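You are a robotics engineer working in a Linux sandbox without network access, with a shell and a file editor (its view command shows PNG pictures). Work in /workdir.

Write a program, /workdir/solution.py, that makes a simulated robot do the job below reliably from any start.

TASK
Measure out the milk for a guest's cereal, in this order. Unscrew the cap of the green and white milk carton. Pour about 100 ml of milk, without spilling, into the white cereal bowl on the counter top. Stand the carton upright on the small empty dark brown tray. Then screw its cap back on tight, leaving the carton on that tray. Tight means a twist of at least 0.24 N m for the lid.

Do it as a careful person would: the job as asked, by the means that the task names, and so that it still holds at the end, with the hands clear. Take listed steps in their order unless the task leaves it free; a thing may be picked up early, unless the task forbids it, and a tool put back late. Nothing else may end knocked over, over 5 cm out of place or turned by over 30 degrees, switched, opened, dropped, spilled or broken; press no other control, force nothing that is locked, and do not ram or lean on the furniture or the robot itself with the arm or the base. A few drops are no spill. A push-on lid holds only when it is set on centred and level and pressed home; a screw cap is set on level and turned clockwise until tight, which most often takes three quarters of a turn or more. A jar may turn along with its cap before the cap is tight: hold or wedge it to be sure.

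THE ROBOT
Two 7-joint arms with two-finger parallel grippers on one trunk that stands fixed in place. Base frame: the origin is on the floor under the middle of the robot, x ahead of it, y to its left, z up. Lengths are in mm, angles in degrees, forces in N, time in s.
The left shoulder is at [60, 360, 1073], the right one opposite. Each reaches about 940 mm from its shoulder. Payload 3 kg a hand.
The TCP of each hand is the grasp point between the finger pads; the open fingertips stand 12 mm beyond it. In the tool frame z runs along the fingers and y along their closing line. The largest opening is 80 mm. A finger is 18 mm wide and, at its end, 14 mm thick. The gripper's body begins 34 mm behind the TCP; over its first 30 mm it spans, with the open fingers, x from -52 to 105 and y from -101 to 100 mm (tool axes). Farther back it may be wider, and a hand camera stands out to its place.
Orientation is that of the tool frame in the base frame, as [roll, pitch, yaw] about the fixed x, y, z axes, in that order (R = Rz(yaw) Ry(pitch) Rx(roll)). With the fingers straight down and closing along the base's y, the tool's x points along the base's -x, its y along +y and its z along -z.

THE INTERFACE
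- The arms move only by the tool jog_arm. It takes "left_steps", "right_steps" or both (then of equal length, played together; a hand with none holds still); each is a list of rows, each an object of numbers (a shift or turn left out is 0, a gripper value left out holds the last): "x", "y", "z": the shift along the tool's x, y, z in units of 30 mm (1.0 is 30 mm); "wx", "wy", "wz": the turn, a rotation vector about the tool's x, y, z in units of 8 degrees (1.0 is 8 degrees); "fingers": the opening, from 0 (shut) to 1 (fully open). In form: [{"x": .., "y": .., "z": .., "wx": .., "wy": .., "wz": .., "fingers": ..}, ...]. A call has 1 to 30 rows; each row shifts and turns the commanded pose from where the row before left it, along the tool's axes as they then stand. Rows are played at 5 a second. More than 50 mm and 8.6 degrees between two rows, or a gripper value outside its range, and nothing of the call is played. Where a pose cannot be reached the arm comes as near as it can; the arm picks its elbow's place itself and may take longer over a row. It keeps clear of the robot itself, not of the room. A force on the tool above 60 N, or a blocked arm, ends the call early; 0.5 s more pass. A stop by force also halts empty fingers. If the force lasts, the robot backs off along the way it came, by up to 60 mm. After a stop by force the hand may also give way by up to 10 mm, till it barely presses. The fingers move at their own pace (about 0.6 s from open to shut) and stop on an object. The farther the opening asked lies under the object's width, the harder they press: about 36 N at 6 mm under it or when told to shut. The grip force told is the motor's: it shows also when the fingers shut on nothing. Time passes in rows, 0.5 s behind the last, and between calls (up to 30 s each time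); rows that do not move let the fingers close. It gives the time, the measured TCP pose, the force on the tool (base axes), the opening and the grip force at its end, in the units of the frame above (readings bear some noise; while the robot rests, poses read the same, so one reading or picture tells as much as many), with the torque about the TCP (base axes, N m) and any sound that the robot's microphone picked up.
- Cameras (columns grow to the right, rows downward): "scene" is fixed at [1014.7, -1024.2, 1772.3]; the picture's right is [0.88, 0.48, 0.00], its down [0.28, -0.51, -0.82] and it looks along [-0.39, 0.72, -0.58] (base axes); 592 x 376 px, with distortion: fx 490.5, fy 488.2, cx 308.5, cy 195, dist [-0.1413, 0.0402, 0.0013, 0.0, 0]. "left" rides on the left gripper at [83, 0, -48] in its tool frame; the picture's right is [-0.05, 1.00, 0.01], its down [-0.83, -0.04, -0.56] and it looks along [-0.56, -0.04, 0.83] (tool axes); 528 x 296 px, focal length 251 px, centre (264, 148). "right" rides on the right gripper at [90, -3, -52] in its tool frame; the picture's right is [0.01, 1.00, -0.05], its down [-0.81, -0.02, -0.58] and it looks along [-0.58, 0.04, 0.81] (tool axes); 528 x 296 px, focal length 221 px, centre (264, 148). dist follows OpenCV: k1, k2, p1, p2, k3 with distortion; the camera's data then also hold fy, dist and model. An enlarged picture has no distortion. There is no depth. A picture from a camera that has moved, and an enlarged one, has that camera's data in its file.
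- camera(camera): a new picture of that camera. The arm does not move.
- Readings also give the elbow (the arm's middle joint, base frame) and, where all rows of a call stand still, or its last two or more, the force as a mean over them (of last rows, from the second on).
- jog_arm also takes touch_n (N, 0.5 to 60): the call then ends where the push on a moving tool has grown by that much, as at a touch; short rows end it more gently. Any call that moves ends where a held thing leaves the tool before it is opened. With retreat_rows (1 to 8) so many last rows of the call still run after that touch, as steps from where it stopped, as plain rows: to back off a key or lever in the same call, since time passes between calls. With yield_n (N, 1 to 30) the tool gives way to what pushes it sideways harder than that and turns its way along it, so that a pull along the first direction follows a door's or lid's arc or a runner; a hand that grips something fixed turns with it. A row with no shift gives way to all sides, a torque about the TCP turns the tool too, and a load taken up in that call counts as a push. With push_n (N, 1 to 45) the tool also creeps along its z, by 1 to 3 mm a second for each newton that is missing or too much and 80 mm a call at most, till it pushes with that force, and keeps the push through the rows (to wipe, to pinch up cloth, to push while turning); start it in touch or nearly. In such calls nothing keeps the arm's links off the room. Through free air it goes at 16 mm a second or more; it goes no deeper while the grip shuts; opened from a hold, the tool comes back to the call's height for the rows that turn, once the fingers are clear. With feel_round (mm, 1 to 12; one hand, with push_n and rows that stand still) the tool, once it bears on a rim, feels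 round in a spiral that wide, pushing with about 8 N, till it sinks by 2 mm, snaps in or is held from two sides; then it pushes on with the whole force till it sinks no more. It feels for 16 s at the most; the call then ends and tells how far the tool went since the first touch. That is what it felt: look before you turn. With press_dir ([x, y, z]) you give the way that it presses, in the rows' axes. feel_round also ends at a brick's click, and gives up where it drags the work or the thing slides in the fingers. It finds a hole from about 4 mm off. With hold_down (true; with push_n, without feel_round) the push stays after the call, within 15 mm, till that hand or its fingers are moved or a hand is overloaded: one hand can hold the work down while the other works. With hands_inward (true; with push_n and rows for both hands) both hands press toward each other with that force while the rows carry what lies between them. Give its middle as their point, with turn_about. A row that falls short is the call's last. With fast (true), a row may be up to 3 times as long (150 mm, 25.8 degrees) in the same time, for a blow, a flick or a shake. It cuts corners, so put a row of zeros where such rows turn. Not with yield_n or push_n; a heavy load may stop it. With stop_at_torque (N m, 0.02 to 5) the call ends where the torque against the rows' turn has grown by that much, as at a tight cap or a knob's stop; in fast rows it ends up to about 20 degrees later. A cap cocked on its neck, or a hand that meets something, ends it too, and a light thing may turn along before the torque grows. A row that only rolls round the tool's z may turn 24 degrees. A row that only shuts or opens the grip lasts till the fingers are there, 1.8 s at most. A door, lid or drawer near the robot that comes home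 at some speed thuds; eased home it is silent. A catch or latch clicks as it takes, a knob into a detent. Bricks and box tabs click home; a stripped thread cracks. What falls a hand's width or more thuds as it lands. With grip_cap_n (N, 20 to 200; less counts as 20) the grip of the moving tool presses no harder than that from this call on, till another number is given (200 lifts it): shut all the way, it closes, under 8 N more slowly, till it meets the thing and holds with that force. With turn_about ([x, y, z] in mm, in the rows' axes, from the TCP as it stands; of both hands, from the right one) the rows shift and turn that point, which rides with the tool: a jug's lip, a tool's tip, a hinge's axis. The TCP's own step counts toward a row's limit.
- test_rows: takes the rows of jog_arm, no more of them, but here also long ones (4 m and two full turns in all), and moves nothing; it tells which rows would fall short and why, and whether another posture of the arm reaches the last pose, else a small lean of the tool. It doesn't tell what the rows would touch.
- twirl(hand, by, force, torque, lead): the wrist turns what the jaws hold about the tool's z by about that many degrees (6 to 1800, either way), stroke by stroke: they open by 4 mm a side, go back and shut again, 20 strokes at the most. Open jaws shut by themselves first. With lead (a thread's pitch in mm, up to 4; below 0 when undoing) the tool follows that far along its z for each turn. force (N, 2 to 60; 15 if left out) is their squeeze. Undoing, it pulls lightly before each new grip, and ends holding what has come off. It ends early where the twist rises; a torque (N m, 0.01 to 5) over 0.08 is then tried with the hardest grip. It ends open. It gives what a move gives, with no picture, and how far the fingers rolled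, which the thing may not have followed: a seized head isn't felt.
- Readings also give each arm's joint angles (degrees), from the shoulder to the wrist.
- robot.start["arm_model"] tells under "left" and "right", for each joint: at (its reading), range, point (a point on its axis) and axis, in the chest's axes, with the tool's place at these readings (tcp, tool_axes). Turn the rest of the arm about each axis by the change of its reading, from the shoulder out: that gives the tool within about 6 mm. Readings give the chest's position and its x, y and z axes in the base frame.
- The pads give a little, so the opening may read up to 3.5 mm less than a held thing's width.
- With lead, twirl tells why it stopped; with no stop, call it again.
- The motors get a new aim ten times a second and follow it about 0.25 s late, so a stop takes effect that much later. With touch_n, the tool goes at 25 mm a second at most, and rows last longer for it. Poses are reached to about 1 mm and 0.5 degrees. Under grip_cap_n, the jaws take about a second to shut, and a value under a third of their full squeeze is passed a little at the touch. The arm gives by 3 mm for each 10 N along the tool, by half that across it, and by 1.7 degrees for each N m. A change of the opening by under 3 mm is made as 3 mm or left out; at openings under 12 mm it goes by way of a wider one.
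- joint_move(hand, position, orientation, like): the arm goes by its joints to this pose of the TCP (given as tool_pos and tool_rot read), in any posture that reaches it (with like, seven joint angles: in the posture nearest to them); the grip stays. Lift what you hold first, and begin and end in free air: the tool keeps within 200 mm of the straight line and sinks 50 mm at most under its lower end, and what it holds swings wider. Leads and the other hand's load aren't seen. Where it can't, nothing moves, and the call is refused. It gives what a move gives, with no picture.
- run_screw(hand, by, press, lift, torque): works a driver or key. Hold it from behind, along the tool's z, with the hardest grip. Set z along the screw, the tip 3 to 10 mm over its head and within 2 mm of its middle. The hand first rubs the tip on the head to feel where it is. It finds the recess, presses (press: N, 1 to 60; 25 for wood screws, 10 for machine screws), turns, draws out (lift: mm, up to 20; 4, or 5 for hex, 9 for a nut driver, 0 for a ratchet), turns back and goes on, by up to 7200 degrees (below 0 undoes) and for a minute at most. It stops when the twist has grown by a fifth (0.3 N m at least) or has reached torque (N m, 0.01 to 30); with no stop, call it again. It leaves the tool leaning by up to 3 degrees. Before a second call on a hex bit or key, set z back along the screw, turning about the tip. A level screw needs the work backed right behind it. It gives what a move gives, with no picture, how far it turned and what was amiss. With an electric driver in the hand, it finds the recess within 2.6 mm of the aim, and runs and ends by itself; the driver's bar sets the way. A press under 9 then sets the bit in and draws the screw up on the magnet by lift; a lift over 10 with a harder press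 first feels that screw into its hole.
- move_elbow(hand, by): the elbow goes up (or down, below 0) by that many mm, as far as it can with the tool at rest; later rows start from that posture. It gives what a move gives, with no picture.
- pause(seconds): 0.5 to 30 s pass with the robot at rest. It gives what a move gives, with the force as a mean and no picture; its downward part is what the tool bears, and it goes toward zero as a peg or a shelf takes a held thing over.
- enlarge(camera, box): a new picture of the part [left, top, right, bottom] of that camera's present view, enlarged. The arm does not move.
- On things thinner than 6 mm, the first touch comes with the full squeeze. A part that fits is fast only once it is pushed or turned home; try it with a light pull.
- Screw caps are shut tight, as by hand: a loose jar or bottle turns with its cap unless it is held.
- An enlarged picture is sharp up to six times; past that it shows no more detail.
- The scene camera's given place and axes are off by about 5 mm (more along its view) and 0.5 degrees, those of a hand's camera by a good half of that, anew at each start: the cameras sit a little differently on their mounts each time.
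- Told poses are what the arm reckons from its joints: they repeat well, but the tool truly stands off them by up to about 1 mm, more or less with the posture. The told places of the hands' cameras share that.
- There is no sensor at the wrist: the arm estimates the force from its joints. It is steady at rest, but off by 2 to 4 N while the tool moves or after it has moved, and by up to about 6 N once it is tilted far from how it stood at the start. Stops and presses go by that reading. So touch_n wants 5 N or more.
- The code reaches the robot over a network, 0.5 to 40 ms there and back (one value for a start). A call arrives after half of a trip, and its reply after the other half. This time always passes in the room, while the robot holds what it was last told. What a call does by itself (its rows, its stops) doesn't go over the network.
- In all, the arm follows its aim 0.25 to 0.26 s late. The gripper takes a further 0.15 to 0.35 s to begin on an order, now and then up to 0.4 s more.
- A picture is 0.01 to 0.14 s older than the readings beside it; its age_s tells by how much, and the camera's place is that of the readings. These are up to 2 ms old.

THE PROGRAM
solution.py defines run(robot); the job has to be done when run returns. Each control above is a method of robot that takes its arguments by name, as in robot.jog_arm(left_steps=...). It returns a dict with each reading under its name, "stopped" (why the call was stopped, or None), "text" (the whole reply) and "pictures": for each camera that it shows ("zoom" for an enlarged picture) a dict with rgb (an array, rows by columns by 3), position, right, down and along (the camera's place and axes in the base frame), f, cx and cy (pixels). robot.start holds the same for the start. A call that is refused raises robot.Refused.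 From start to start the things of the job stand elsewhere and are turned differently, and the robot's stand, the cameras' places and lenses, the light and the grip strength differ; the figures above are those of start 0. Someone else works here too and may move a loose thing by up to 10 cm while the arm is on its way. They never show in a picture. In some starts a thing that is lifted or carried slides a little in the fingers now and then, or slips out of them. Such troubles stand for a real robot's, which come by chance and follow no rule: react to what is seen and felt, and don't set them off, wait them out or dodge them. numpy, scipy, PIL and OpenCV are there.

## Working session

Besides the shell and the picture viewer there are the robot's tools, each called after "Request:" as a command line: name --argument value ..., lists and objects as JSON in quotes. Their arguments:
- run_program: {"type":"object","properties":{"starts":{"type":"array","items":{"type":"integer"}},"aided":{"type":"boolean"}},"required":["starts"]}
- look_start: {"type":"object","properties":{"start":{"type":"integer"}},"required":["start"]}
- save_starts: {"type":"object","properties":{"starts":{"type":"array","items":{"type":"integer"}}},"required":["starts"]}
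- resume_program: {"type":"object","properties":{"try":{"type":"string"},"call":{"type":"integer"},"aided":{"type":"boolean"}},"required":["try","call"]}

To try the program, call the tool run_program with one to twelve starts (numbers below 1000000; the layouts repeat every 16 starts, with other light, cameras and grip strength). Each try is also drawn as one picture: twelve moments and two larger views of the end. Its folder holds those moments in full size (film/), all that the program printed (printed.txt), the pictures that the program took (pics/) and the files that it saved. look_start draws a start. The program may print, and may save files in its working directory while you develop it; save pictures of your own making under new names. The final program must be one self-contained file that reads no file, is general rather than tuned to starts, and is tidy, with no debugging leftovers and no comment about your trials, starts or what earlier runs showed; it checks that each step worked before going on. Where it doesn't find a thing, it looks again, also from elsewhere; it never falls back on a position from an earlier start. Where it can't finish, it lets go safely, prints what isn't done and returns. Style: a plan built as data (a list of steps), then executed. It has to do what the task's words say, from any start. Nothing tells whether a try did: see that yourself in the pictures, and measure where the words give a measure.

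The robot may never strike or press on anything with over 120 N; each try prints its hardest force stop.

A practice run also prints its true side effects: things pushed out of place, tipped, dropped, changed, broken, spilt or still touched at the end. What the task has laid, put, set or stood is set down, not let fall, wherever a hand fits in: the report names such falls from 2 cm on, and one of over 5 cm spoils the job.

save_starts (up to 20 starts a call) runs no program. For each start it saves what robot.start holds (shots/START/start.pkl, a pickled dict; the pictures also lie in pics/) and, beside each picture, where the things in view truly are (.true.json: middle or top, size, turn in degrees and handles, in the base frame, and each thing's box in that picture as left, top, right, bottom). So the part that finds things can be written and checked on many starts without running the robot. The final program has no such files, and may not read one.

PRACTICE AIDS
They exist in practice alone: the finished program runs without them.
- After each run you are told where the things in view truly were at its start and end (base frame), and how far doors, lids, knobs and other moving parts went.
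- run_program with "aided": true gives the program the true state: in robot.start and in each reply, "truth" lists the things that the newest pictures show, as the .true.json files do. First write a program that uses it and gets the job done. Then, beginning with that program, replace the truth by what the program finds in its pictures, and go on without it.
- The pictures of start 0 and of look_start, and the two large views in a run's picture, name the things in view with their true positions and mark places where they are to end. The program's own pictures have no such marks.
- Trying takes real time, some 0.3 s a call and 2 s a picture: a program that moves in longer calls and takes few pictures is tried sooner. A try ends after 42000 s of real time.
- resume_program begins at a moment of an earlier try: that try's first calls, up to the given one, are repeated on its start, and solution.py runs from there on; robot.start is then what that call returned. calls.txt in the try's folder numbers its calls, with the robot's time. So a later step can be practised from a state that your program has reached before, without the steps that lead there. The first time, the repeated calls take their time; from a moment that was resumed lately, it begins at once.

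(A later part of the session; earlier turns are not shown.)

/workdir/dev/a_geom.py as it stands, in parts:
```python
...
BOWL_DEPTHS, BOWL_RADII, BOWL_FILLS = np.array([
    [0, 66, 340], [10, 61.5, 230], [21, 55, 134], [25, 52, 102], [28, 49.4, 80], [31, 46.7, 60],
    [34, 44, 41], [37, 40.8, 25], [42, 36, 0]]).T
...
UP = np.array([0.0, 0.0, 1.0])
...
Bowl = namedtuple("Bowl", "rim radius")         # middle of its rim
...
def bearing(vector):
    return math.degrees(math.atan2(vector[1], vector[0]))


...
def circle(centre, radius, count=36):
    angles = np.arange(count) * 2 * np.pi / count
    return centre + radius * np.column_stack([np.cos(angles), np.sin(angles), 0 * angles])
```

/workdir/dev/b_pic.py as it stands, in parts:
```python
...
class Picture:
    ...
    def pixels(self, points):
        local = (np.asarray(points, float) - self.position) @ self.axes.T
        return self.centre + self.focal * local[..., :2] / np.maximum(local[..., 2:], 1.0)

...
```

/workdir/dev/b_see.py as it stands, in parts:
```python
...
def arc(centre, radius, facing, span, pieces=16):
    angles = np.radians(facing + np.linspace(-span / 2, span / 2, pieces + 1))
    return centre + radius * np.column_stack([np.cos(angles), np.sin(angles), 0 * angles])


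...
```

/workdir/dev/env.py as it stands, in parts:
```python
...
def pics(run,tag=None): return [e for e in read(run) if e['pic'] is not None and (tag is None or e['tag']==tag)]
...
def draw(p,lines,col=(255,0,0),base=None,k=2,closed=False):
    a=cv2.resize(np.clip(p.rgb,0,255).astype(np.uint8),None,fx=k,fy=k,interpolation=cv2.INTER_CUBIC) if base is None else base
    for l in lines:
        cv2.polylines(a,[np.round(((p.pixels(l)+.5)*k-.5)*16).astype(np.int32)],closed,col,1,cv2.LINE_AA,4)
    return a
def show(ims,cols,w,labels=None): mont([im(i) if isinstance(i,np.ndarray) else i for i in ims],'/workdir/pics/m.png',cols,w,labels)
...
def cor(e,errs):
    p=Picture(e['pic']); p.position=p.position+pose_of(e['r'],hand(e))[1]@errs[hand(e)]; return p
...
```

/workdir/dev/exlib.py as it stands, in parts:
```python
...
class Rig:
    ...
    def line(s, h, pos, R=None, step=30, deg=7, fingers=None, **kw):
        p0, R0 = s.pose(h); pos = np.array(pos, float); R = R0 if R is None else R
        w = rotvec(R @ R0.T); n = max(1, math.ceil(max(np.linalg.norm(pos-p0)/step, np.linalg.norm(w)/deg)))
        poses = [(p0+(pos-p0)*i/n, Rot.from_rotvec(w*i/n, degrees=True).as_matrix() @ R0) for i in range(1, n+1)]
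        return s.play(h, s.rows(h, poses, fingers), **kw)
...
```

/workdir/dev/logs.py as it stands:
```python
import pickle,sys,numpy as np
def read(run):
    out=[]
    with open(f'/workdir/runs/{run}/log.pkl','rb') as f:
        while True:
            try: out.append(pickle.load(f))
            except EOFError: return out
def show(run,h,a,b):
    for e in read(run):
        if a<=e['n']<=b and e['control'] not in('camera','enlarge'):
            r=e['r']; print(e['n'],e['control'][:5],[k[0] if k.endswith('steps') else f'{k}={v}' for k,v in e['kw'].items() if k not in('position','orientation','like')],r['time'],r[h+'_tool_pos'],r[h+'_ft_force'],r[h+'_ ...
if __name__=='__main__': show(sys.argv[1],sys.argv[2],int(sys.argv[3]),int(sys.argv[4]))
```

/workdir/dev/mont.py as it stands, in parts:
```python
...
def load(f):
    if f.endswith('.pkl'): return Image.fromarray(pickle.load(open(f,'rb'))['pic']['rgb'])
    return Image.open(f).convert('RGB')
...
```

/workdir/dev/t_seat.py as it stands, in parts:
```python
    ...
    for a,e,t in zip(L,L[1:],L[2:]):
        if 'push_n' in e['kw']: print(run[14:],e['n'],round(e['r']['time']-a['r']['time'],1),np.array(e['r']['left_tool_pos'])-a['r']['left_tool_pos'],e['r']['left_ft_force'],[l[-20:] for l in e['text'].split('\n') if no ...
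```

Request:
run_program --starts '[208,209,210,211,212,213,214,215]'

```text
start 208: the program ran to its end; ended at 194 s after 128 calls; force stops 0; side effects: none; picture: runs/018_start208/film.png
truly, at the start (base frame, mm): milk carton middle [582.0, -145.0, 1000.0], turned -30.0 degrees; cereal bowl middle [772.0, -278.0, 913.0], turned 79.0 degrees; bill tray middle [554.0, 214.0, 890.0], turned -77.0 degrees; lid middle [582.0, -145.0, 1115.0], turned -30.0 degrees
truly, at the end (base frame, mm): milk carton middle [554.0, 214.0, 1004.0], turned 12.0 degrees; cereal bowl middle [772.0, -278.0, 913.0], turned 79.0 degrees; bill tray middle [554.0, 214.0, 890.0], turned -77.0 degrees; lid middle [554.0, 214.0, 1119.0], turned 92.0 degrees; breakfast plate middle [565.0, 212.0, 769.0], turned 6.0 degrees; butter portion middle [751.0, 285.0, 907.0], turned -144.0 degrees; butter portion middle [751.0, 285.0, 896.0], turned -66.0 degrees; butter portion middle [725.0, 346.0, 896.0], turned 153.0 degrees; butter portion middle [716.0, 406.0, 896.0], turned 10.0 degrees; butter tray middle [761.0, 364.0, 900.0], turned -78.0 degrees; butter portion middle [806.0, 245.0, 896.0], turned 21.0 degrees; butter portion middle [780.0, 368.0, 919.0], turned -87.0 degrees; breakfast plate middle [570.0, -94.0, 828.0], turned 43.0 degrees; butter portion middle [780.0, 368.0, 907.0], turned -88.0 degrees; butter portion middle [802.0, 311.0, 896.0], turned -112.0 degrees; hopper lid middle [790.0, 24.0, 910.0], turned -49.0 degrees
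truly, parts that move: single dispenser knob turns from 0 (shut) to 360 (open) degrees: -0 at the start, -0 to -0 on the way, -0 at the end; right dispenser knob turns from 0 (shut) to 360 (open) degrees: 0 at the start, 0 to 0 on the way, 0 at the end
Done, with about 100 ml of milk in the bowl.

start 209: the program ran to its end; ended at 186 s after 116 calls; force stops 0; side effects: none; picture: runs/018_start209/film.png
truly, at the start (base frame, mm): milk carton middle [578.0, -55.0, 1004.0], turned 88.0 degrees; cereal bowl middle [740.0, -105.0, 917.0], turned -180.0 degrees; bill tray middle [639.0, 157.0, 893.0], turned -99.0 degrees; lid middle [578.0, -55.0, 1118.0], turned 88.0 degrees
truly, at the end (base frame, mm): milk carton middle [644.0, 160.0, 1008.0], turned 81.0 degrees; cereal bowl middle [740.0, -105.0, 917.0], turned -180.0 degrees; bill tray middle [639.0, 156.0, 893.0], turned -99.0 degrees; lid middle [644.0, 160.0, 1122.0], turned -164.0 degrees; butter portion middle [781.0, 282.0, 899.0], turned 27.0 degrees; butter portion middle [808.0, 229.0, 899.0], turned 170.0 degrees; butter portion middle [751.0, 346.0, 899.0], turned 152.0 degrees; butter portion middle [852.0, 178.0, 911.0], turned -126.0 degrees; butter tray middle [837.0, 256.0, 903.0], turned -61.0 degrees; butter portion middle [852.0, 178.0, 899.0], turned -49.0 degrees; butter portion middle [854.0, 266.0, 923.0], turned -69.0 degrees; butter portion middle [826.0, 325.0, 911.0], turned -114.0 degrees; butter portion middle [854.0, 266.0, 911.0], turned -70.0 degrees; butter portion middle [826.0, 325.0, 899.0], turned 123.0 degrees; butter portion middle [854.0, 266.0, 899.0], turned 124.0 degrees; butter portion middle [892.0, 219.0, 899.0], turned -95.0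 degrees
truly, parts that move: single dispenser knob turns from 0 (shut) to 360 (open) degrees: -0 at the start, -0 to -0 on the way, -0 at the end
Done, with about 98 ml of milk in the bowl.

start 210: the program ran to its end; ended at 190 s after 130 calls; force stops 0; side effects: none; picture: runs/018_start210/film.png
truly, at the start (base frame, mm): milk carton middle [588.0, 21.0, 1003.0], turned -121.0 degrees; cereal bowl middle [699.0, -299.0, 915.0], turned -99.0 degrees; bill tray middle [577.0, 190.0, 893.0], turned -99.0 degrees; lid middle [588.0, 21.0, 1118.0], turned -121.0 degrees
truly, at the end (base frame, mm): milk carton middle [587.0, 194.0, 1007.0], turned -98.0 degrees; cereal bowl middle [699.0, -299.0, 915.0], turned -99.0 degrees; bill tray middle [577.0, 190.0, 892.0], turned -99.0 degrees; lid middle [587.0, 194.0, 1121.0], turned -17.0 degrees; butter portion middle [739.0, 337.0, 898.0], turned 170.0 degrees; butter portion middle [712.0, 390.0, 898.0], turned 27.0 degrees; butter portion middle [782.0, 286.0, 910.0], turned -126.0 degrees; butter portion middle [782.0, 286.0, 898.0], turned -49.0 degrees; bread plate middle [540.0, 408.0, 788.0], turned 119.0 degrees; butter portion middle [683.0, 454.0, 898.0], turned 152.0 degrees; butter tray middle [767.0, 364.0, 903.0], turned -61.0 degrees; bread plate middle [540.0, 408.0, 771.0], turned 7.0 degrees; butter portion middle [785.0, 374.0, 921.0], turned -69.0 degrees; butter portion middle [785.0, 374.0, 910.0], turned -70.0 degrees; butter portion middle [785.0, 374.0, 898.0], turned 124.0 degrees; bread plate middle [541.0, 407.0, 754.0], turned 11.0 degrees
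truly, parts that move: single dispenser knob turns from 0 (shut) to 360 (open) degrees: -0 at the start, -0 to -0 on the way, -0 at the end
Done, with about 102 ml of milk in the bowl.

start 211: the program ran to its end; ended at 178 s after 124 calls; force stops 0; side effects: none; picture: runs/018_start211/film.png
truly, at the start (base frame, mm): milk carton middle [610.0, 212.0, 1002.0], turned -154.0 degrees; cereal bowl middle [765.0, 263.0, 915.0], turned 108.0 degrees; bill tray middle [418.0, 393.0, 891.0], turned 105.0 degrees; lid middle [610.0, 212.0, 1116.0], turned -154.0 degrees
truly, at the end (base frame, mm): milk carton middle [419.0, 392.0, 1006.0], turned -149.0 degrees; cereal bowl middle [765.0, 263.0, 915.0], turned 108.0 degrees; bill tray middle [418.0, 393.0, 891.0], turned 105.0 degrees; lid middle [419.0, 392.0, 1120.0], turned -42.0 degrees; breakfast plate middle [547.0, 229.0, 829.0], turned 48.0 degrees; butter portion middle [457.0, 661.0, 908.0], turned -112.0 degrees; butter portion middle [457.0, 661.0, 897.0], turned -35.0 degrees; butter portion middle [402.0, 700.0, 897.0], turned -176.0 degrees; butter portion middle [524.0, 656.0, 897.0], turned 53.0 degrees; hopper lid middle [675.0, 512.0, 911.0], turned -95.0 degrees; hopper lid middle [675.0, 512.0, 895.0], turned -95.0 degrees; butter portion middle [486.0, 710.0, 897.0], turned -81.0 degrees; butter tray middle [423.0, 733.0, 901.0], turned -47.0 degrees; butter portion middle [363.0, 745.0, 897.0], turned 41.0 degrees; butter portion middle [438.0, 747.0, 919.0], turned -55.0 degrees; butter portion middle [438.0, 747.0, 908.0], turned -56.0 degrees
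truly, parts that move: single dispenser knob turns from 0 (shut) to 360 (open) degrees: -0 at the start, -0 to -0 on the way, -0 at the end; right dispenser knob turns from 0 (shut) to 360 (open) degrees: 0 at the start, 0 to 0 on the way, 0 at the end; left dispenser knob turns from 0 (shut) to 360 (open) degrees: 0 at the start, 0 to 0 on the way, 0 at the end
Done, with about 105 ml of milk in the bowl.

start 212: the program ran to its end; ended at 198 s after 123 calls; force stops 0; side effects: none; picture: runs/018_start212/film.png
truly, at the start (base frame, mm): milk carton middle [569.0, -93.0, 989.0], turned -26.0 degrees; cereal bowl middle [613.0, -272.0, 900.0], turned -101.0 degrees; bill tray middle [607.0, 57.0, 880.0], turned -170.0 degrees; lid middle [569.0, -93.0, 1104.0], turned -26.0 degrees
truly, at the end (base frame, mm): milk carton middle [610.0, 55.0, 995.0], turned 9.0 degrees; cereal bowl middle [613.0, -272.0, 900.0], turned -101.0 degrees; bill tray middle [608.0, 56.0, 880.0], turned -170.0 degrees; lid middle [609.0, 55.0, 1109.0], turned 76.0 degrees; breakfast plate middle [550.0, -101.0, 817.0], turned -17.0 degrees; breakfast plate middle [550.0, -101.0, 783.0], turned -151.0 degrees; breakfast plate middle [551.0, -101.0, 758.0], turned -54.0 degrees; hopper lid middle [855.0, 130.0, 899.0], turned -86.0 degrees; butter portion middle [745.0, 308.0, 895.0], turned -116.0 degrees; hopper lid middle [855.0, 130.0, 883.0], turned -86.0 degrees; butter portion middle [745.0, 308.0, 884.0], turned -39.0 degrees; butter portion middle [694.0, 350.0, 884.0], turned -180.0 degrees; butter portion middle [659.0, 399.0, 884.0], turned 37.0 degrees; butter portion middle [811.0, 297.0, 884.0], turned 48.0 degrees; butter tray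 middle [717.0, 382.0, 889.0], turned -51.0 degrees; butter portion middle [733.0, 394.0, 906.0], turned -59.0 degrees
truly, parts that move: single dispenser knob turns from 0 (shut) to 360 (open) degrees: -0 at the start, -0 to -0 on the way, -0 at the end
Done, with about 103 ml of milk in the bowl.

start 213: the program ran to its end; ended at 211 s after 125 calls; force stops 0; side effects: none; picture: runs/018_start213/film.png
truly, at the start (base frame, mm): milk carton middle [628.0, -59.0, 989.0], turned 22.0 degrees; cereal bowl middle [681.0, -272.0, 900.0], turned 126.0 degrees; bill tray middle [563.0, 199.0, 878.0], turned 81.0 degrees; lid middle [628.0, -59.0, 1103.0], turned 22.0 degrees
truly, at the end (base frame, mm): milk carton middle [564.0, 202.0, 993.0], turned 80.0 degrees; cereal bowl middle [681.0, -272.0, 900.0], turned 126.0 degrees; bill tray middle [563.0, 199.0, 878.0], turned 81.0 degrees; lid middle [564.0, 202.0, 1107.0], turned 129.0 degrees; butter portion middle [745.0, 309.0, 895.0], turned -171.0 degrees; butter portion middle [745.0, 309.0, 884.0], turned -94.0 degrees; butter portion middle [775.0, 249.0, 884.0], turned -6.0 degrees; butter portion middle [750.0, 375.0, 884.0], turned 125.0 degrees; butter portion middle [802.0, 309.0, 884.0], turned -139.0 degrees; butter tray middle [790.0, 374.0, 888.0], turned -106.0 degrees; butter portion middle [809.0, 369.0, 906.0], turned -114.0 degrees; butter portion middle [809.0, 369.0, 895.0], turned -115.0 degrees; butter portion middle [769.0, 432.0, 884.0], turned -18.0 degrees; butter portion middle [809.0, 369.0, 884.0], turned 79.0 degrees; butter portion middle [831.0, 430.0, 895.0], turned -159.0 degrees
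truly, parts that move: single dispenser knob turns from 0 (shut) to 360 (open) degrees: -0 at the start, -0 to -0 on the way, -0 at the end
Done, with about 103 ml of milk in the bowl.

start 214: the program ran to its end; ended at 188 s after 125 calls; force stops 0; side effects: none; picture: runs/018_start214/film.png
truly, at the start (base frame, mm): milk carton middle [518.0, -52.0, 994.0], turned 36.0 degrees; cereal bowl middle [701.0, -19.0, 907.0], turned 179.0 degrees; bill tray middle [549.0, 172.0, 883.0], turned 95.0 degrees; lid middle [518.0, -52.0, 1108.0], turned 36.0 degrees; single dispenser knob middle [890.0, -458.0, 1069.0], turned to -0.0 degrees (shut 0.0, open 360.0)
truly, at the end (base frame, mm): milk carton middle [555.0, 173.0, 998.0], turned 94.0 degrees; cereal bowl middle [701.0, -19.0, 907.0], turned 179.0 degrees; bill tray middle [549.0, 172.0, 883.0], turned 95.0 degrees; lid middle [555.0, 173.0, 1112.0], turned 148.0 degrees; butter portion middle [765.0, 260.0, 900.0], turned -140.0 degrees; butter portion middle [734.0, 319.0, 889.0], turned 157.0 degrees; butter portion middle [765.0, 260.0, 889.0], turned -62.0 degrees; butter portion middle [721.0, 378.0, 889.0], turned 14.0 degrees; butter tray middle [768.0, 339.0, 893.0], turned -74.0 degrees; butter portion middle [788.0, 345.0, 911.0], turned -83.0 degrees; butter portion middle [822.0, 224.0, 889.0], turned 25.0 degrees; butter portion middle [788.0, 345.0, 900.0], turned -84.0 degrees; butter portion middle [788.0, 345.0, 889.0], turned 110.0 degrees; butter portion middle [707.0, 446.0, 889.0], turned 139.0 degrees; butter portion middle [814.0, 290.0, 889.0], turned -108.0 degrees; butter portion middle [775.0, 408.0, 900.0], turned -127.0 degrees
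truly, parts that move: single dispenser knob turns from 0 (shut) to 360 (open) degrees: -0 at the start, -0 to -0 on the way, -0 at the end
Done, with about 115 ml of milk in the bowl.

start 215: the program ran to its end; ended at 190 s after 117 calls; force stops 0; side effects: none; picture: runs/018_start215/film.png
truly, at the start (base frame, mm): milk carton middle [579.0, -151.0, 1003.0], turned -6.0 degrees; cereal bowl middle [693.0, -372.0, 917.0], turned -30.0 degrees; bill tray middle [558.0, 281.0, 893.0], turned 99.0 degrees; lid middle [579.0, -151.0, 1118.0], turned -6.0 degrees; single cereal hopper middle [886.0, -589.0, 1224.0], turned -77.0 degrees
truly, at the end (base frame, mm): milk carton middle [560.0, 282.0, 1007.0], turned 9.0 degrees; cereal bowl middle [693.0, -372.0, 917.0], turned -30.0 degrees; bill tray middle [558.0, 281.0, 893.0], turned 99.0 degrees; lid middle [560.0, 282.0, 1122.0], turned 123.0 degrees; butter portion middle [757.0, 246.0, 899.0], turned 0.0 degrees; butter portion middle [759.0, 316.0, 899.0], turned 125.0 degrees; butter portion middle [756.0, 185.0, 899.0], turned 143.0 degrees; butter portion middle [772.0, 121.0, 910.0], turned -153.0 degrees; butter tray middle [794.0, 197.0, 903.0], turned -88.0 degrees; butter portion middle [772.0, 121.0, 899.0], turned -76.0 degrees; butter portion middle [814.0, 198.0, 921.0], turned -96.0 degrees; butter portion middle [816.0, 263.0, 910.0], turned -141.0 degrees; butter portion middle [814.0, 198.0, 910.0], turned -97.0 degrees; butter portion middle [816.0, 263.0, 899.0], turned 95.0 degrees; butter portion middle [814.0, 198.0, 899.0], turned 96.0 degrees; butter portion middle [826.0, 138.0, 899.0], turned -122.0 degrees
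truly, parts that move: single dispenser knob turns from 0 (shut) to 360 (open) degrees: -0 at the start, -0 to -0 on the way, -0 at the end
Done, with about 106 ml of milk in the bowl.
```

```bash
cd /workdir; for s in 208 209 210 211 212 213 214 215; do echo "== $s"; grep -E "FAILURE|MILK|find_milk|stir|pouring_tilts|twirl|heard|recover" runs/018_start$s/notes.txt | cut -c1-170 | awk '{if($2=="stir"){printf "%s ", $3} else print}'; done
```

```text
== 208
31    stop twirl OFF -421.0
0.012 0.012 0.013 0.024 0.025 0.018 0.015 0.015 0.016 0.013 0.013 0.015 0.014 0.021 0.152 81    pouring_tilts [83.9 84.8 85.8 85.9 86.1 86.2 86.3 86.4 86.6 86.7 86.8 86.9 87.1 87.2 87.3 87.4 79.4 72.4 67.4 64.4 63.4]
84    find_milk (76.167 0.618)
86    find_milk (75.702 0.646)
86 MILK 75.702 carton 575.548 -> 521.865
88    pouring_tilts [83.3 85.4 87.4 87.6 87.7 87.8 87.9 88.1 80.1 73.1 68.1 65.1 64.1]
91    find_milk (98.184 0.243)
93    find_milk (99.535 0.358)
93 MILK 99.535 carton 521.865 -> 497.419
119    stop twirl TIGHT 259.0
== 209
31    stop twirl OFF -420.0
0.009 0.012 0.012 0.011 0.013 0.014 0.014 0.01 0.01 0.052 69    pouring_tilts [74.5 76.2 77.8 78.  78.3 78.5 78.7 78.9 79.2 79.4 79.6 79.9 80.1 80.3 80.6 80.8 72.8 65.8 60.8 57.8 56.8]
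72    find_milk (49.65 0.387)
74    find_milk (50.011 0.376)
74 MILK 50.011 carton 778.229 -> 714.862
76    pouring_tilts [75.5 78.3 81.2 81.3 81.5 81.6 81.7 81.9 82.  82.2 82.3 82.5 82.6 82.7 74.7 67.7 62.7 59.7 58.7]
79    find_milk (99.303 0.335)
81    find_milk (97.614 0.41)
81 MILK 97.614 carton 714.862 -> 664.564
107    stop twirl TIGHT 276.0
== 210
32    stop twirl OFF -410.0
0.014 0.013 0.013 0.017 0.016 0.021 0.021 0.016 0.015 0.016 0.015 0.014 0.021 0.014 0.098 82    pouring_tilts [84.1 85.  85.9 86.1 86.2 86.3 86.4 86.6 86.7 86.8 86.9 87.1 87.2 87.3 87.4 87.5 79.5 72.5 67.5 64.5 63.5]
85    find_milk (59.93 0.669)
87    find_milk (60.176 0.607)
87 MILK 60.176 carton 571.275 -> 510.85
89    pouring_tilts [83.5 85.7 88.  88.1 88.2 88.4 88.5 88.6 88.7 88.9 89.  81.  74.  69.  66.  65. ]
92    find_milk (98.444 0.589)
94    find_milk (101.95 0.621)
94 MILK 101.95 carton 510.85 -> 471.437
121    stop twirl TIGHT 272.0
== 211
31    stop twirl OFF -410.0
0.019 0.02 0.02 0.022 0.024 0.021 0.025 0.024 0.019 0.02 0.019 0.019 0.072 76    pouring_tilts [80.6 81.6 82.6 82.8 82.9 83.  83.1 83.3 83.4 83.5 83.6 83.8 83.9 84.  84.2 84.3 76.3 69.3 64.3 61.3 60.3]
79    find_milk (60.318 0.279)
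81    find_milk (63.306 0.357)
81 MILK 63.306 carton 674.969 -> 616.123
83    pouring_tilts [80.1 82.4 84.7 84.8 85.  85.1 85.3 85.4 85.5 85.7 77.7 70.7 65.7 62.7 61.7]
86    find_milk (103.508 0.595)
88    find_milk (104.547 0.592)
88 MILK 104.547 carton 616.123 -> 580.322
115    stop twirl TIGHT 249.0
== 212
31    stop twirl OFF -420.0
0.007 0.008 0.009 0.009 0.009 0.011 0.01 0.011 0.011 0.006 0.01 0.11 74    pouring_tilts [78.9 80.1 81.2 81.4 81.5 81.7 81.8 81.9 82.1 82.2 82.4 82.5 82.6 82.8 82.9 83.1 75.1 68.1 63.1 60.1 59.1]
77    find_milk (72.875 0.605)
79    find_milk (72.103 0.582)
79 MILK 72.103 carton 713.85 -> 657.79
81    pouring_tilts [78.5 81.  83.4 83.5 83.7 83.9 84.  84.2 76.2 69.2 64.2 61.2 60.2]
84    find_milk (107.705 0.358)
86    find_milk (102.641 0.247)
86 MILK 102.641 carton 657.79 -> 630.317
114    stop twirl TIGHT 276.0
== 213
32    stop twirl OFF -420.0
0.011 0.009 0.011 0.012 0.011 0.01 0.01 0.012 0.009 0.009 0.01 0.027 0.152 77    pouring_tilts [80.6 81.6 82.6 82.8 82.9 83.  83.1 83.3 83.4 83.5 83.6 83.8 83.9 84.  84.2 84.3 76.3 69.3 64.3 61.3 60.3]
80    find_milk (68.397 0.272)
82    find_milk (68.652 0.31)
82 MILK 68.652 carton 674.97 -> 618.473
84    pouring_tilts [79.9 82.2 84.6 84.7 84.8 85.  85.1 85.3 85.4 77.4 70.4 65.4 62.4 61.4]
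87    find_milk (104.315 0.651)
89    find_milk (103.076 0.466)
89 MILK 103.076 carton 618.473 -> 587.758
116    stop twirl TIGHT 273.0
== 214
32    stop twirl OFF -410.0
0.009 0.011 0.011 0.014 0.013 0.013 0.013 0.013 0.013 0.01 0.009 0.011 0.067 77    pouring_tilts [80.7 81.7 82.7 82.8 82.9 83.1 83.2 83.3 83.5 83.6 83.7 83.8 84.  84.1 84.2 84.3 76.3 69.3 64.3 61.3 60.3]
80    find_milk (52.229 0.458)
82    find_milk (52.126 0.436)
82 MILK 52.126 carton 673.041 -> 608.452
84    pouring_tilts [80.1 82.5 84.8 85.  85.1 85.2 85.4 85.5 85.6 85.7 85.9 86.  86.1 78.1 71.1 66.1 63.1 62.1]
87    find_milk (113.993 0.808)
89    find_milk (114.601 0.794)
89 MILK 114.601 carton 608.452 -> 563.257
116    stop twirl TIGHT 266.0
== 215
31    stop twirl OFF -420.0
0.01 0.008 0.011 0.01 0.011 0.013 0.014 0.012 0.01 0.075 69    pouring_tilts [74.1 75.9 77.7 77.9 78.2 78.4 78.6 78.9 79.1 79.3 79.6 79.8 80.  80.3 80.5 80.7 72.7 65.7 60.7 57.7 56.7]
72    find_milk (52.88 0.391)
74    find_milk (51.768 0.363)
74 MILK 51.768 carton 779.752 -> 716.929
76    pouring_tilts [75.5 78.4 81.2 81.4 81.5 81.7 81.8 82.  82.1 82.3 82.4 82.6 82.7 74.7 67.7 62.7 59.7 58.7]
79    find_milk (105.684 0.517)
81    find_milk (106.435 0.548)
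81 MILK 106.435 carton 716.929 -> 669.428
108    stop twirl TIGHT 273.0
```

```bash
cd /workdir && grep -n "def find_milk" -B32 -A42 dev/b_see.py
```

```text
297-    for blur in (1.5, 0.7):
298-        edges = Edges(picture, brightness(picture), guess.rim, blur)
299-        change = climb(score, change, [blur] * 3)[0]
300-    rim = arc(*changed(change), 0, 360, 60)
301-    return changed(change), edges.alignment(rim, 0.02).mean() / max(picture.shows(rim).mean(), 0.55)
302-
303-
304-def find_bowl(picture, counter):
305-    """The white bowl and how well it fits, or None and 0."""
306-    view = TopView(picture, counter + BOWL_HEIGHT)
307-    field = view.slope ** 2 / (np.abs(view.slope) ** 2 + 0.02 ** 2)
308-    ring = circle(np.zeros(3), BOWL_RADIUS, 120)
309-    cells = view.peaks(view.match(field, ring, ((ring[:, 0] + 1j * ring[:, 1]) / BOWL_RADIUS) ** 2), 8)
310-    guesses = [Bowl(view.points[cell], BOWL_RADIUS) for cell in cells]
311-    return best_fit([fit_bowl(picture, guess) for guess in guesses if is_white(picture, guess.rim)], 0.45)
312-
313-
314-def fit_rim(picture, bowl):
315-    """The bowl set exactly on the bright top of its rim, and how well the part in view fits."""
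316-    def score(change):
317-        rim = circle(bowl.rim + at_height(change, 0), BOWL_RADII[0] + 2 * math.tanh(change[2] / 2), 60)
318-        seen = picture.shows(rim)
319-        return np.tanh(picture.sample(ridges, rim[seen]) / 0.1).sum() / max(seen.sum(), 30)
320-
321-    changes, layer = grid(range(-8, 9, 2), range(-8, 9, 2), [0]), brightness(picture)
322-    for sigma in np.array([1.6, 0.9]) * picture.scale_at(bowl.rim):
323-        ridges = cv2.GaussianBlur(layer, (0, 0), sigma) - cv2.GaussianBlur(layer, (0, 0), 3 * sigma)
324-        change, match = climb(score, max(changes, key=score), [1] * 3)
325-        changes = [change]
326-    return bowl._replace(rim=bowl.rim + at_height(change, 0)), match
327-
328-
329:def find_milk(pictures, bowl):
330-    """The milk in the bowl (ml), by the dark line round the pool, and how far that line stands out."""
331-    def along_wall(response):
332-        strength = ndimage.maximum_filter(np.tanh(response / 0.03), (3, 1)) * seen
333-        return ndimage.gaussian_filter1d(strength.sum(axis=1) / np.maximum(seen.sum(axis=1), 100), 1.0)
334-
335-    depths, found = np.arange(6, 43, 0.5), []
336-    for picture in pictures:
337-        far = bearing(bowl.rim - picture.position)
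338-        wall = np.array([arc(bowl.rim - depth * UP, np.interp(depth, BOWL_DEPTHS, BOWL_RADII), far, 200, 200)
339-                         for depth in depths])
340-        seen = ndimage.minimum_filter(picture.shows(wall), 9)
341-        shade = ndimage.grey_opening(ndimage.gaussian_filter(picture.sample(brightness(picture), wall), 0.7), (1, 7))
342-        broad, fine = (ndimage.gaussian_filter(shade, (sigma, 1.5), mode="nearest") for sigma in (4, 1.2))
343-        found.append([along_wall(broad - fine), along_wall(3 * np.gradient(fine - broad, axis=0))])
344-    line, inner_side = np.mean(found, axis=0)
345-    under_line = depths - depths[line.argmax()]
346-    inner_side[np.abs(under_line - 2) > 2.5] = -1
347-    depth = np.average(depths, weights=np.maximum(inner_side - inner_side.max() + 0.2, 0))
348-    return np.interp(depth, BOWL_DEPTHS, BOWL_FILLS), line.max() - line[np.abs(under_line) > 3].max()
349-
350-
351-def stir(before, after, bowl):
352-    """How much the fine detail in the bowl has changed between two pictures from one place."""
353-    scale, change = after.scale_at(bowl.rim), brightness(after) - brightness(before)
354-    detail = cv2.GaussianBlur(change, (0, 0), 0.8 * scale) - cv2.GaussianBlur(change, (0, 0), 2.4 * scale)
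355-    clear = cv2.GaussianBlur(before.hidden + after.hidden, (0, 0), 4 * scale) < 0.02
356-    seen = clear & (after.covered([circle(bowl.rim, 0.85 * bowl.radius)]) > 0)
357-    return np.percentile(np.abs(detail[seen]), 90) if seen.any() else 0.0
```

```bash
cd /workdir && grep -n "BOWL_" dev/a_geom.py; cat > dev/t_bowl.py <<'E'
# python3 dev/t_bowl.py RUNNO : last bowl picture of each try, ticks at the 80 / 100 / 120 ml levels
exec(open('/workdir/dev/env.py').read())
import glob
ims=[];labs=[]
for d in sorted(glob.glob(f'runs/{sys.argv[1]}_start*')):
    run=os.path.basename(d)
    if not os.path.exists(d+'/state_pour_milk.pkl'): continue
    st=pickle.load(open(d+'/state_pour_milk.pkl','rb'))
    es=pics(run,'measure_milk'); e=es[-1]; p=cor(e,st['lens']); bowl=Bowl(*st['bowl'])
    a=None
    far=bearing(bowl.rim-p.position)
    for ml,col in ((80,(0,0,255)),(100,(0,200,0)),(120,(255,0,0))):
        dep=np.interp(ml,BOWL_FILLS[::-1],BOWL_DEPTHS[::-1]); r=np.interp(dep,BOWL_DEPTHS,BOWL_RADII)
        a=draw(p,[arc(bowl.rim-dep*UP,r,far+o,6,4) for o in range(-90,91,45)],col,a)
    h,w=a.shape[:2]; ims.append(a[40:h-40,w//2-300:w//2+300]); labs.append(run)
    L=read(run); fz=[(x['n'],x['r']['right_ft_force'][2]) for x in L if x['control']=='pause']
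    print(run,fz)
show(ims,4,400,labs)
E
python3 dev/t_bowl.py 018
```

```text
26:BOWL_RADIUS = 67.5
27:BOWL_HEIGHT = 56.0
29:BOWL_DEPTHS, BOWL_RADII, BOWL_FILLS = np.array([
018_start208 [(83, -10.4), (85, -10.3), (90, -10.5), (92, -10.4)]
018_start209 [(71, -7.2), (73, -7.3), (78, -7.5), (80, -7.5)]
018_start210 [(84, -5.7), (86, -5.7), (91, -5.3), (93, -5.4)]
018_start211 [(78, -11.7), (80, -11.6), (85, -10.1), (87, -10.0)]
018_start212 [(76, -7.4), (78, -7.5), (83, -6.5), (85, -6.5)]
018_start213 [(79, -5.2), (81, -5.2), (86, -4.1), (88, -4.2)]
018_start214 [(79, -7.1), (81, -7.2), (86, -8.9), (88, -9.0)]
018_start215 [(71, -8.5), (73, -8.5), (78, -6.6), (80, -6.6)]
```

View /workdir/pics/m.png

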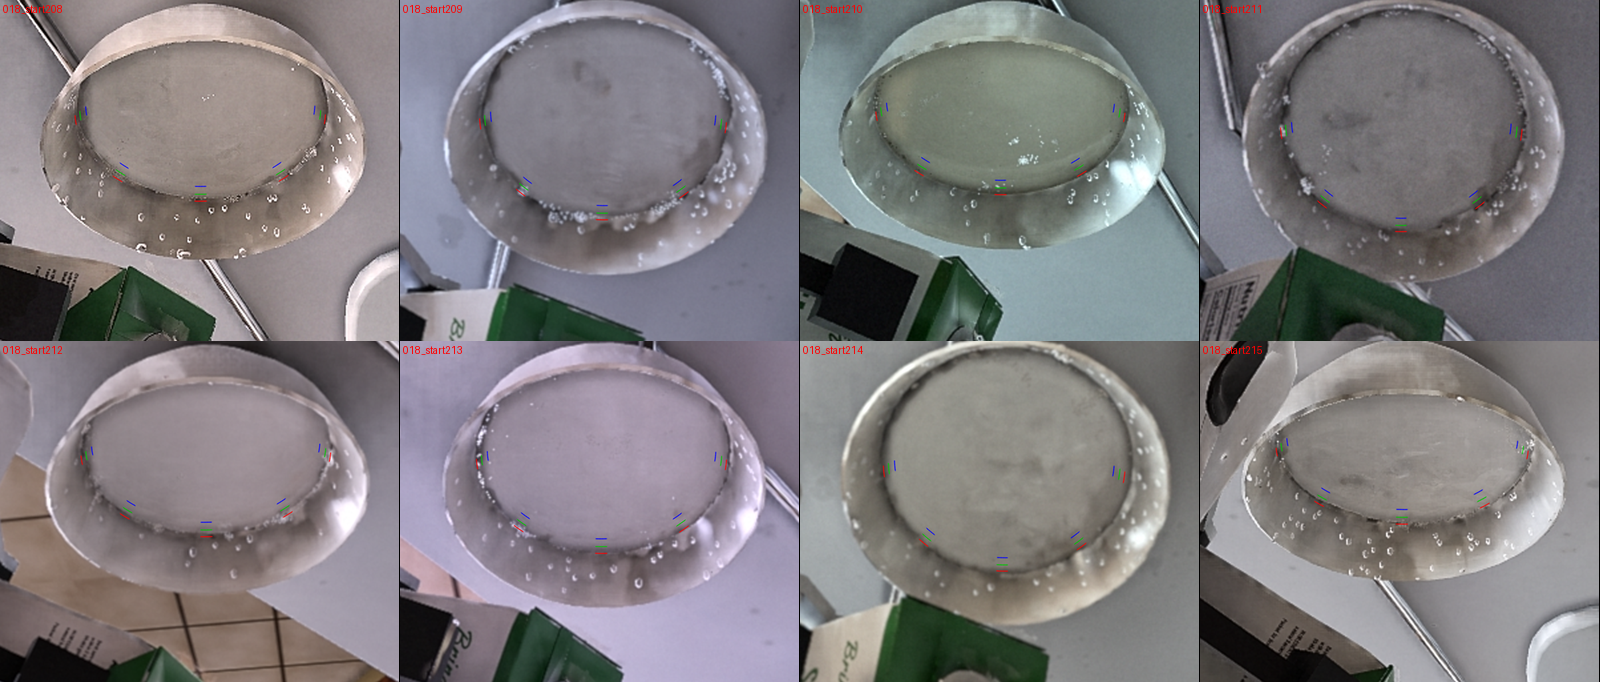

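View /workdir/runs/018_start215/film.png

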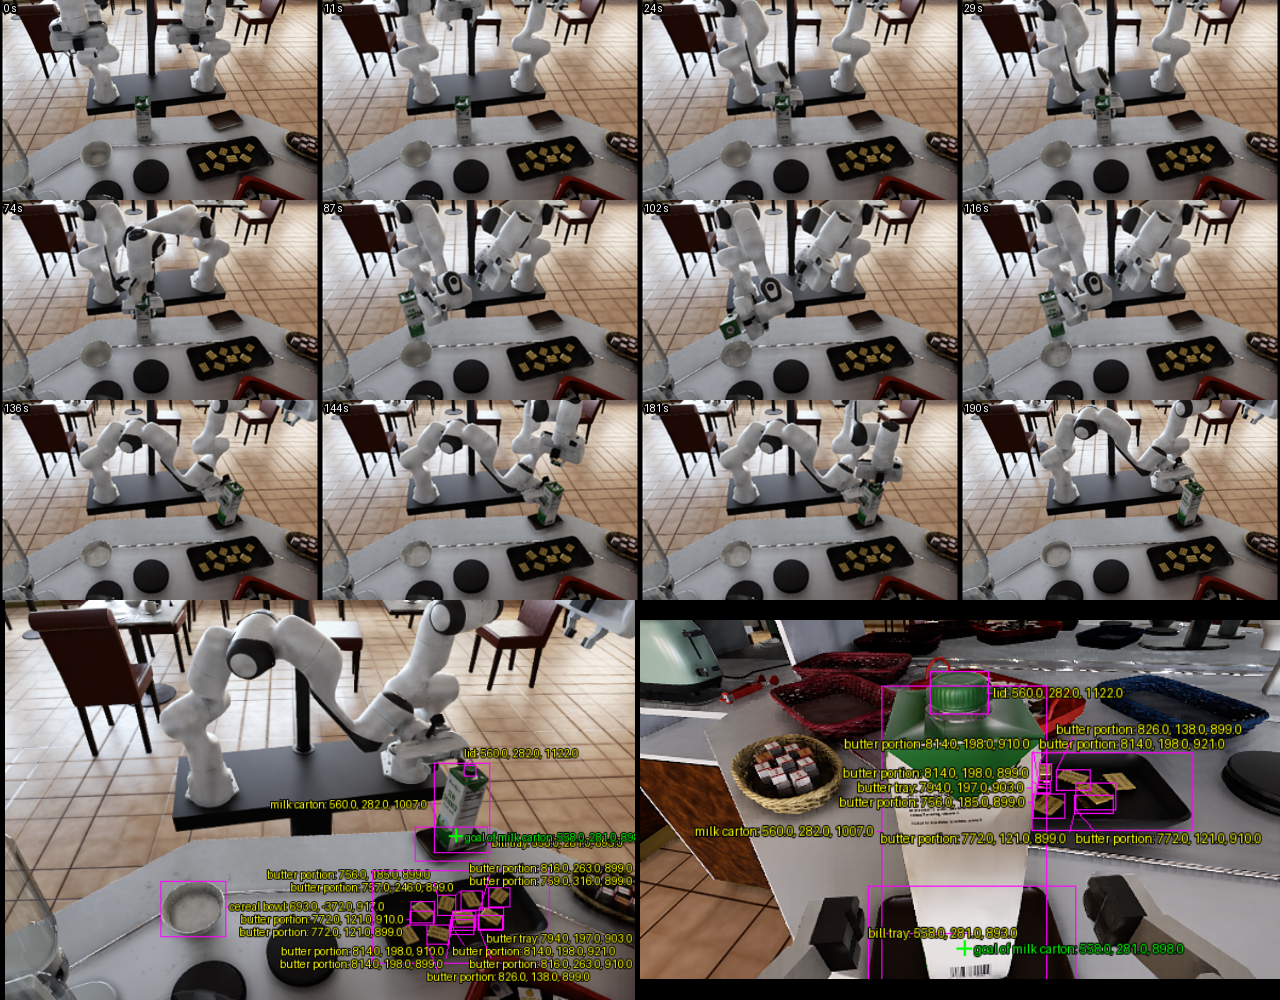

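```bash
cd /workdir && cat > dev/t_under.py <<'E'
# where the capper's TCP is (dropped to the counter) while it holds the cap
exec(open('/workdir/dev/env.py').read())
import glob,json
ims=[];labs=[]
for d in sys.argv[1:]:
    run=os.path.basename(d); st=pickle.load(open(d+'/state_survey.pkl','rb')); L=read(run)
    es=[e for e in pics(run,'survey') if e['control']=='camera'][:2]; z=st['counter']
    xs,ys=np.arange(950,250,-2.5),np.arange(750,-500,-2.5)
    P=np.stack([*np.meshgrid(xs,ys,indexing='ij'),np.full((len(xs),len(ys)),z)],-1); a=np.zeros((*P.shape[:2],3),np.uint8)
    for e in es:
        p=cor(e,st['lens']); uv=p.pixels(P.reshape(-1,3)).reshape(*P.shape[:2],2).astype(np.float32)
        b=cv2.remap(np.clip(p.rgb,0,255).astype(np.uint8),uv[...,0],uv[...,1],cv2.INTER_LINEAR)
        m=(b.sum(-1)>0)&((a.sum(-1)==0)|(P[...,1]<0)); a[m]=b[m]
    px=lambda q:(int((750-q[1])/2.5),int((950-q[0])/2.5))
    tr_=[(e['r']['time'],e['r']['left_tool_pos']) for e in L if abs(e['r']['left_finger_gap']-26.5)<2]
    for (t0,q0),(t1,q1) in zip(tr_,tr_[1:]):
        cv2.line(a,px(q0),px(q1),(255,255,0),1)
        if np.linalg.norm(np.subtract(q0,q1))<3: cv2.circle(a,px(q1),4,(255,0,0),-1)
    ims.append(a); labs.append(run)
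show(ims,3,500,labs)
E
python3 dev/t_under.py runs/018_start*
```

```text
(no output)
```

View /workdir/pics/m.png

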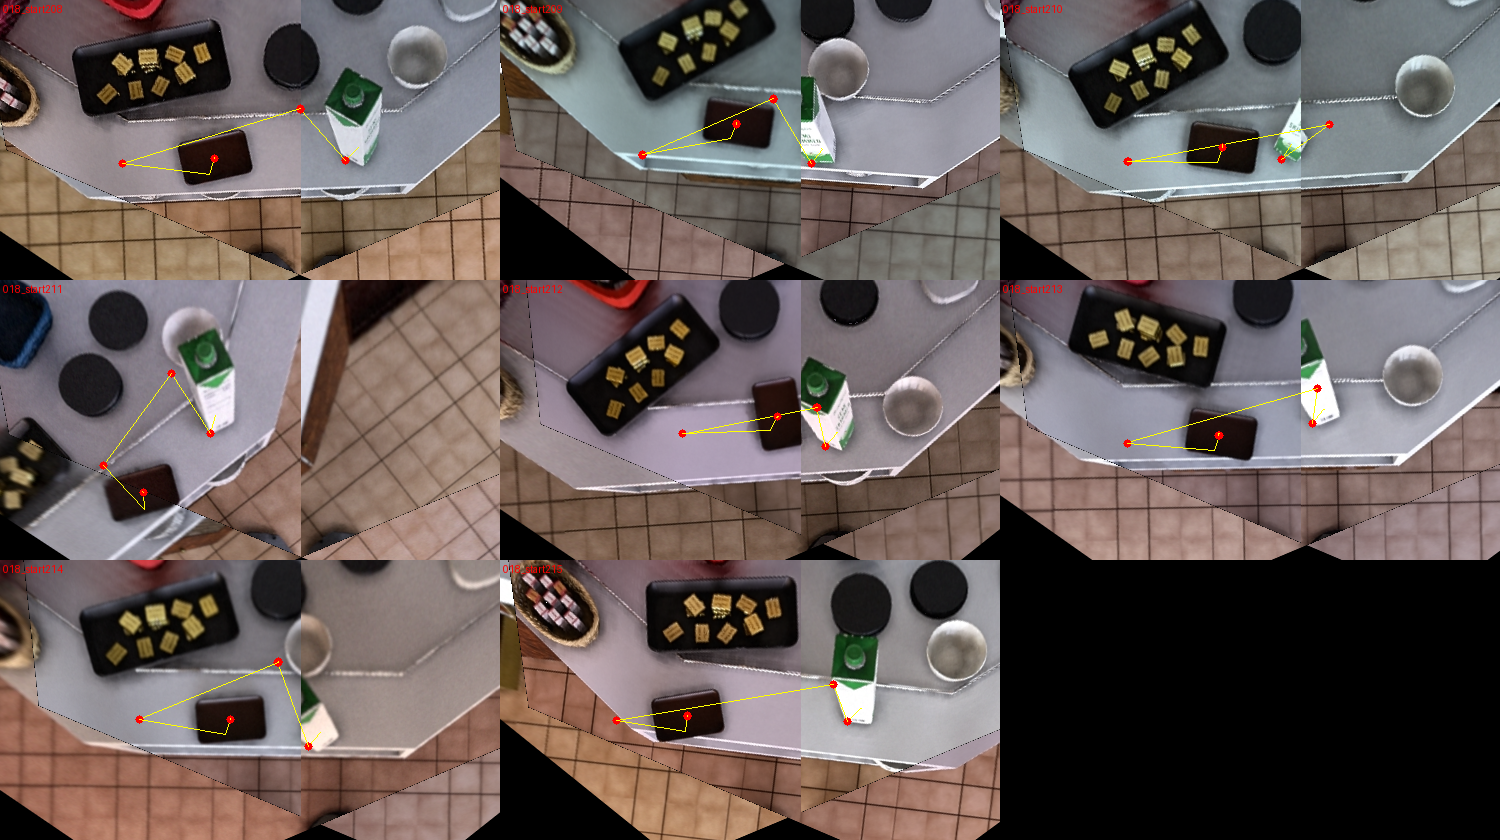

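```bash
cd /workdir && cat dev/a_geom.py dev/b_pic.py
```

```text
import contextlib
import copy
import itertools
import math
from collections import namedtuple

import cv2
import numpy as np
from scipy import ndimage, optimize
from scipy.spatial.transform import Rotation

# --------------------------------------------------------------------------
# Shapes (mm). Every place and height is measured anew; these give the forms.
# --------------------------------------------------------------------------

CARTON_HALF = 33.2          # half the carton's width
TOP_HEIGHT = 223.0          # its flat green top, over its foot
BAND_DEPTH = 6.7            # the green reaches this far down two sides ...
FLAP_DEPTH = 33.0           # ... and, in a triangle, this far down the other two
NECK_HEIGHT = 233.5
CAP_RIM = 226.3             # lower edge of the cap when it is tight
COLLAR_RADIUS = 15.7
NECK_RADIUS = 10.9
CAP_RADIUS = 13.5
CAP_HEIGHT = 10.0
BOWL_RADIUS = 67.5
BOWL_HEIGHT = 56.0
# Its inside, by depth under the rim: the radius, and the milk (ml) in a pool whose edge lies there.
BOWL_DEPTHS, BOWL_RADII, BOWL_FILLS = np.array([
    [0, 66, 340], [10, 61.5, 230], [21, 55, 134], [25, 52, 102], [28, 49.4, 80], [31, 46.7, 60],
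    [34, 44, 41], [37, 40.8, 25], [42, 36, 0]]).T
TRAY_HALF = np.array([85.0, 55.0])
TRAY_HEIGHT = 12.0
TRAY_FLOOR = 4.0

UP = np.array([0.0, 0.0, 1.0])

Carton = namedtuple("Carton", "foot yaw")       # middle of its underside
Bowl = namedtuple("Bowl", "rim radius")         # middle of its rim
Tray = namedtuple("Tray", "middle yaw")         # at the height of its rim
Cap = namedtuple("Cap", "middle upright")


class Failure(Exception):
    """A step could not be done."""


# --------------------------------------------------------------------------
# Geometry. A pose is a pair: position and rotation matrix.
# --------------------------------------------------------------------------

def unit(vector):
    return np.asarray(vector, float) / np.linalg.norm(vector)


def heading(yaw):
    return np.array([math.cos(math.radians(yaw)), math.sin(math.radians(yaw)), 0.0])


def bearing(vector):
    return math.degrees(math.atan2(vector[1], vector[0]))


def wrap(angle, period=360.0):
    return (angle + period / 2) % period - period / 2


def level_distance(a, b):
    return np.linalg.norm((np.asarray(a) - b)[..., :2], axis=-1)


def at_height(point, z):
    return np.array([point[0], point[1], z], float)


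def turn(axis, angle):
    x, y, z = axis
    c, s = math.cos(math.radians(angle)), math.sin(math.radians(angle))
    k = 1.0 - c
    return np.array([[c + x * x * k, x * y * k - z * s, x * z * k + y * s],
                     [x * y * k + z * s, c + y * y * k, y * z * k - x * s],
                     [x * z * k - y * s, y * z * k + x * s, c + z * z * k]])


def rotation_vector(rot):
    return Rotation.from_matrix(rot).as_rotvec(degrees=True)


def fingers_down(yaw):
    """Tool pointing down, its camera looking along the heading yaw."""
    return turn(UP, yaw) @ np.diag([-1.0, 1.0, -1.0])


def fingers_level(yaw):
    """Tool pointing along the heading yaw, its camera on top."""
    return np.column_stack([UP, heading(yaw - 90), heading(yaw)])


def between(start, end, step, step_angle, eased=False):
    """Poses on the straight way from start (left out) to end."""
    shift, spin = end[0] - start[0], rotation_vector(end[1] @ start[1].T)
    length = max(np.linalg.norm(shift) / step, np.linalg.norm(spin) / step_angle)
    count = max(1, math.ceil(length * (math.pi / 2 if eased else 1.0)))
    parts = np.arange(1, count + 1) / count
    if eased:
        parts = (1 - np.cos(np.pi * parts)) / 2
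    return [(start[0] + part * shift,
             Rotation.from_rotvec(part * spin, degrees=True).as_matrix() @ start[1]) for part in parts]


def circle(centre, radius, count=36):
    angles = np.arange(count) * 2 * np.pi / count
    return centre + radius * np.column_stack([np.cos(angles), np.sin(angles), 0 * angles])


# --------------------------------------------------------------------------
# Seeing
# --------------------------------------------------------------------------

class Picture:
    """A hand camera's picture with the camera's place."""

    def __init__(self, data):
        self.rgb = np.asarray(data["rgb"], np.float32)
        self.position = np.array(data["position"], float)
        self.axes = np.array([data["right"], data["down"], data["along"]], float)
        self.focal = np.array([data["f"], data.get("fy", data["f"])], float)
        self.centre = np.array([data["cx"], data["cy"]], float) - 0.5
        self.size = np.array(self.rgb.shape[1::-1])
        self.hidden = np.zeros(self.rgb.shape[:2], np.float32)

    def seen_from(self, pose):
        """The same picture with its camera given in the axes of the pose."""
        other = copy.copy(self)
        other.position, other.axes = pose[1].T @ (self.position - pose[0]), self.axes @ pose[1]
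        return other

    def behind(self, shapes):
        """The same picture without what the shapes (each the hull of some points) cover."""
        other = copy.copy(self)
        other.hidden = np.maximum(self.hidden, self.covered(shapes))
        return other

    def covered(self, shapes):
        mask = np.zeros_like(self.hidden)
        for points in shapes:
            if ((points - self.position) @ self.axes[2]).min() > 10:
                cv2.fillConvexPoly(mask, cv2.convexHull(self.pixels(points).astype(np.int32)), 1)
        return mask

    def pixels(self, points):
        local = (np.asarray(points, float) - self.position) @ self.axes.T
        return self.centre + self.focal * local[..., :2] / np.maximum(local[..., 2:], 1.0)

    def on_level(self, pixels, z):
        """Where the rays through the pixels meet the level z."""
        slopes = (np.asarray(pixels, float) - self.centre) / self.focal
        rays = slopes @ self.axes[:2] + self.axes[2]
        return self.position + rays * (z - self.position[2]) / np.minimum(rays[..., 2:], -1e-3)

    def shows(self, points, border=0):
        pixels = self.pixels(points)
        inside = np.all((pixels >= border) & (pixels <= self.size - 1 - border), axis=-1)
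        return inside & (self.sample(self.hidden, points) == 0)

    def scale_at(self, point):
        """Pixels per mm at the point."""
        return self.focal[0] / max((point - self.position) @ self.axes[2], 1.0)

    def box_round(self, point, reach):
        half = self.size / 2 * np.clip(2 * reach * self.scale_at(point) / self.size[1], 1 / 6, 1)
        middle = np.clip(self.pixels(point), half, self.size - half)
        return [int(round(edge)) for edge in np.r_[middle - half, middle + half]]

    def sample(self, layer, points):
        pixels = self.pixels(points)
        return ndimage.map_coordinates(layer, [pixels[..., 1], pixels[..., 0]], order=1, mode="nearest")
```

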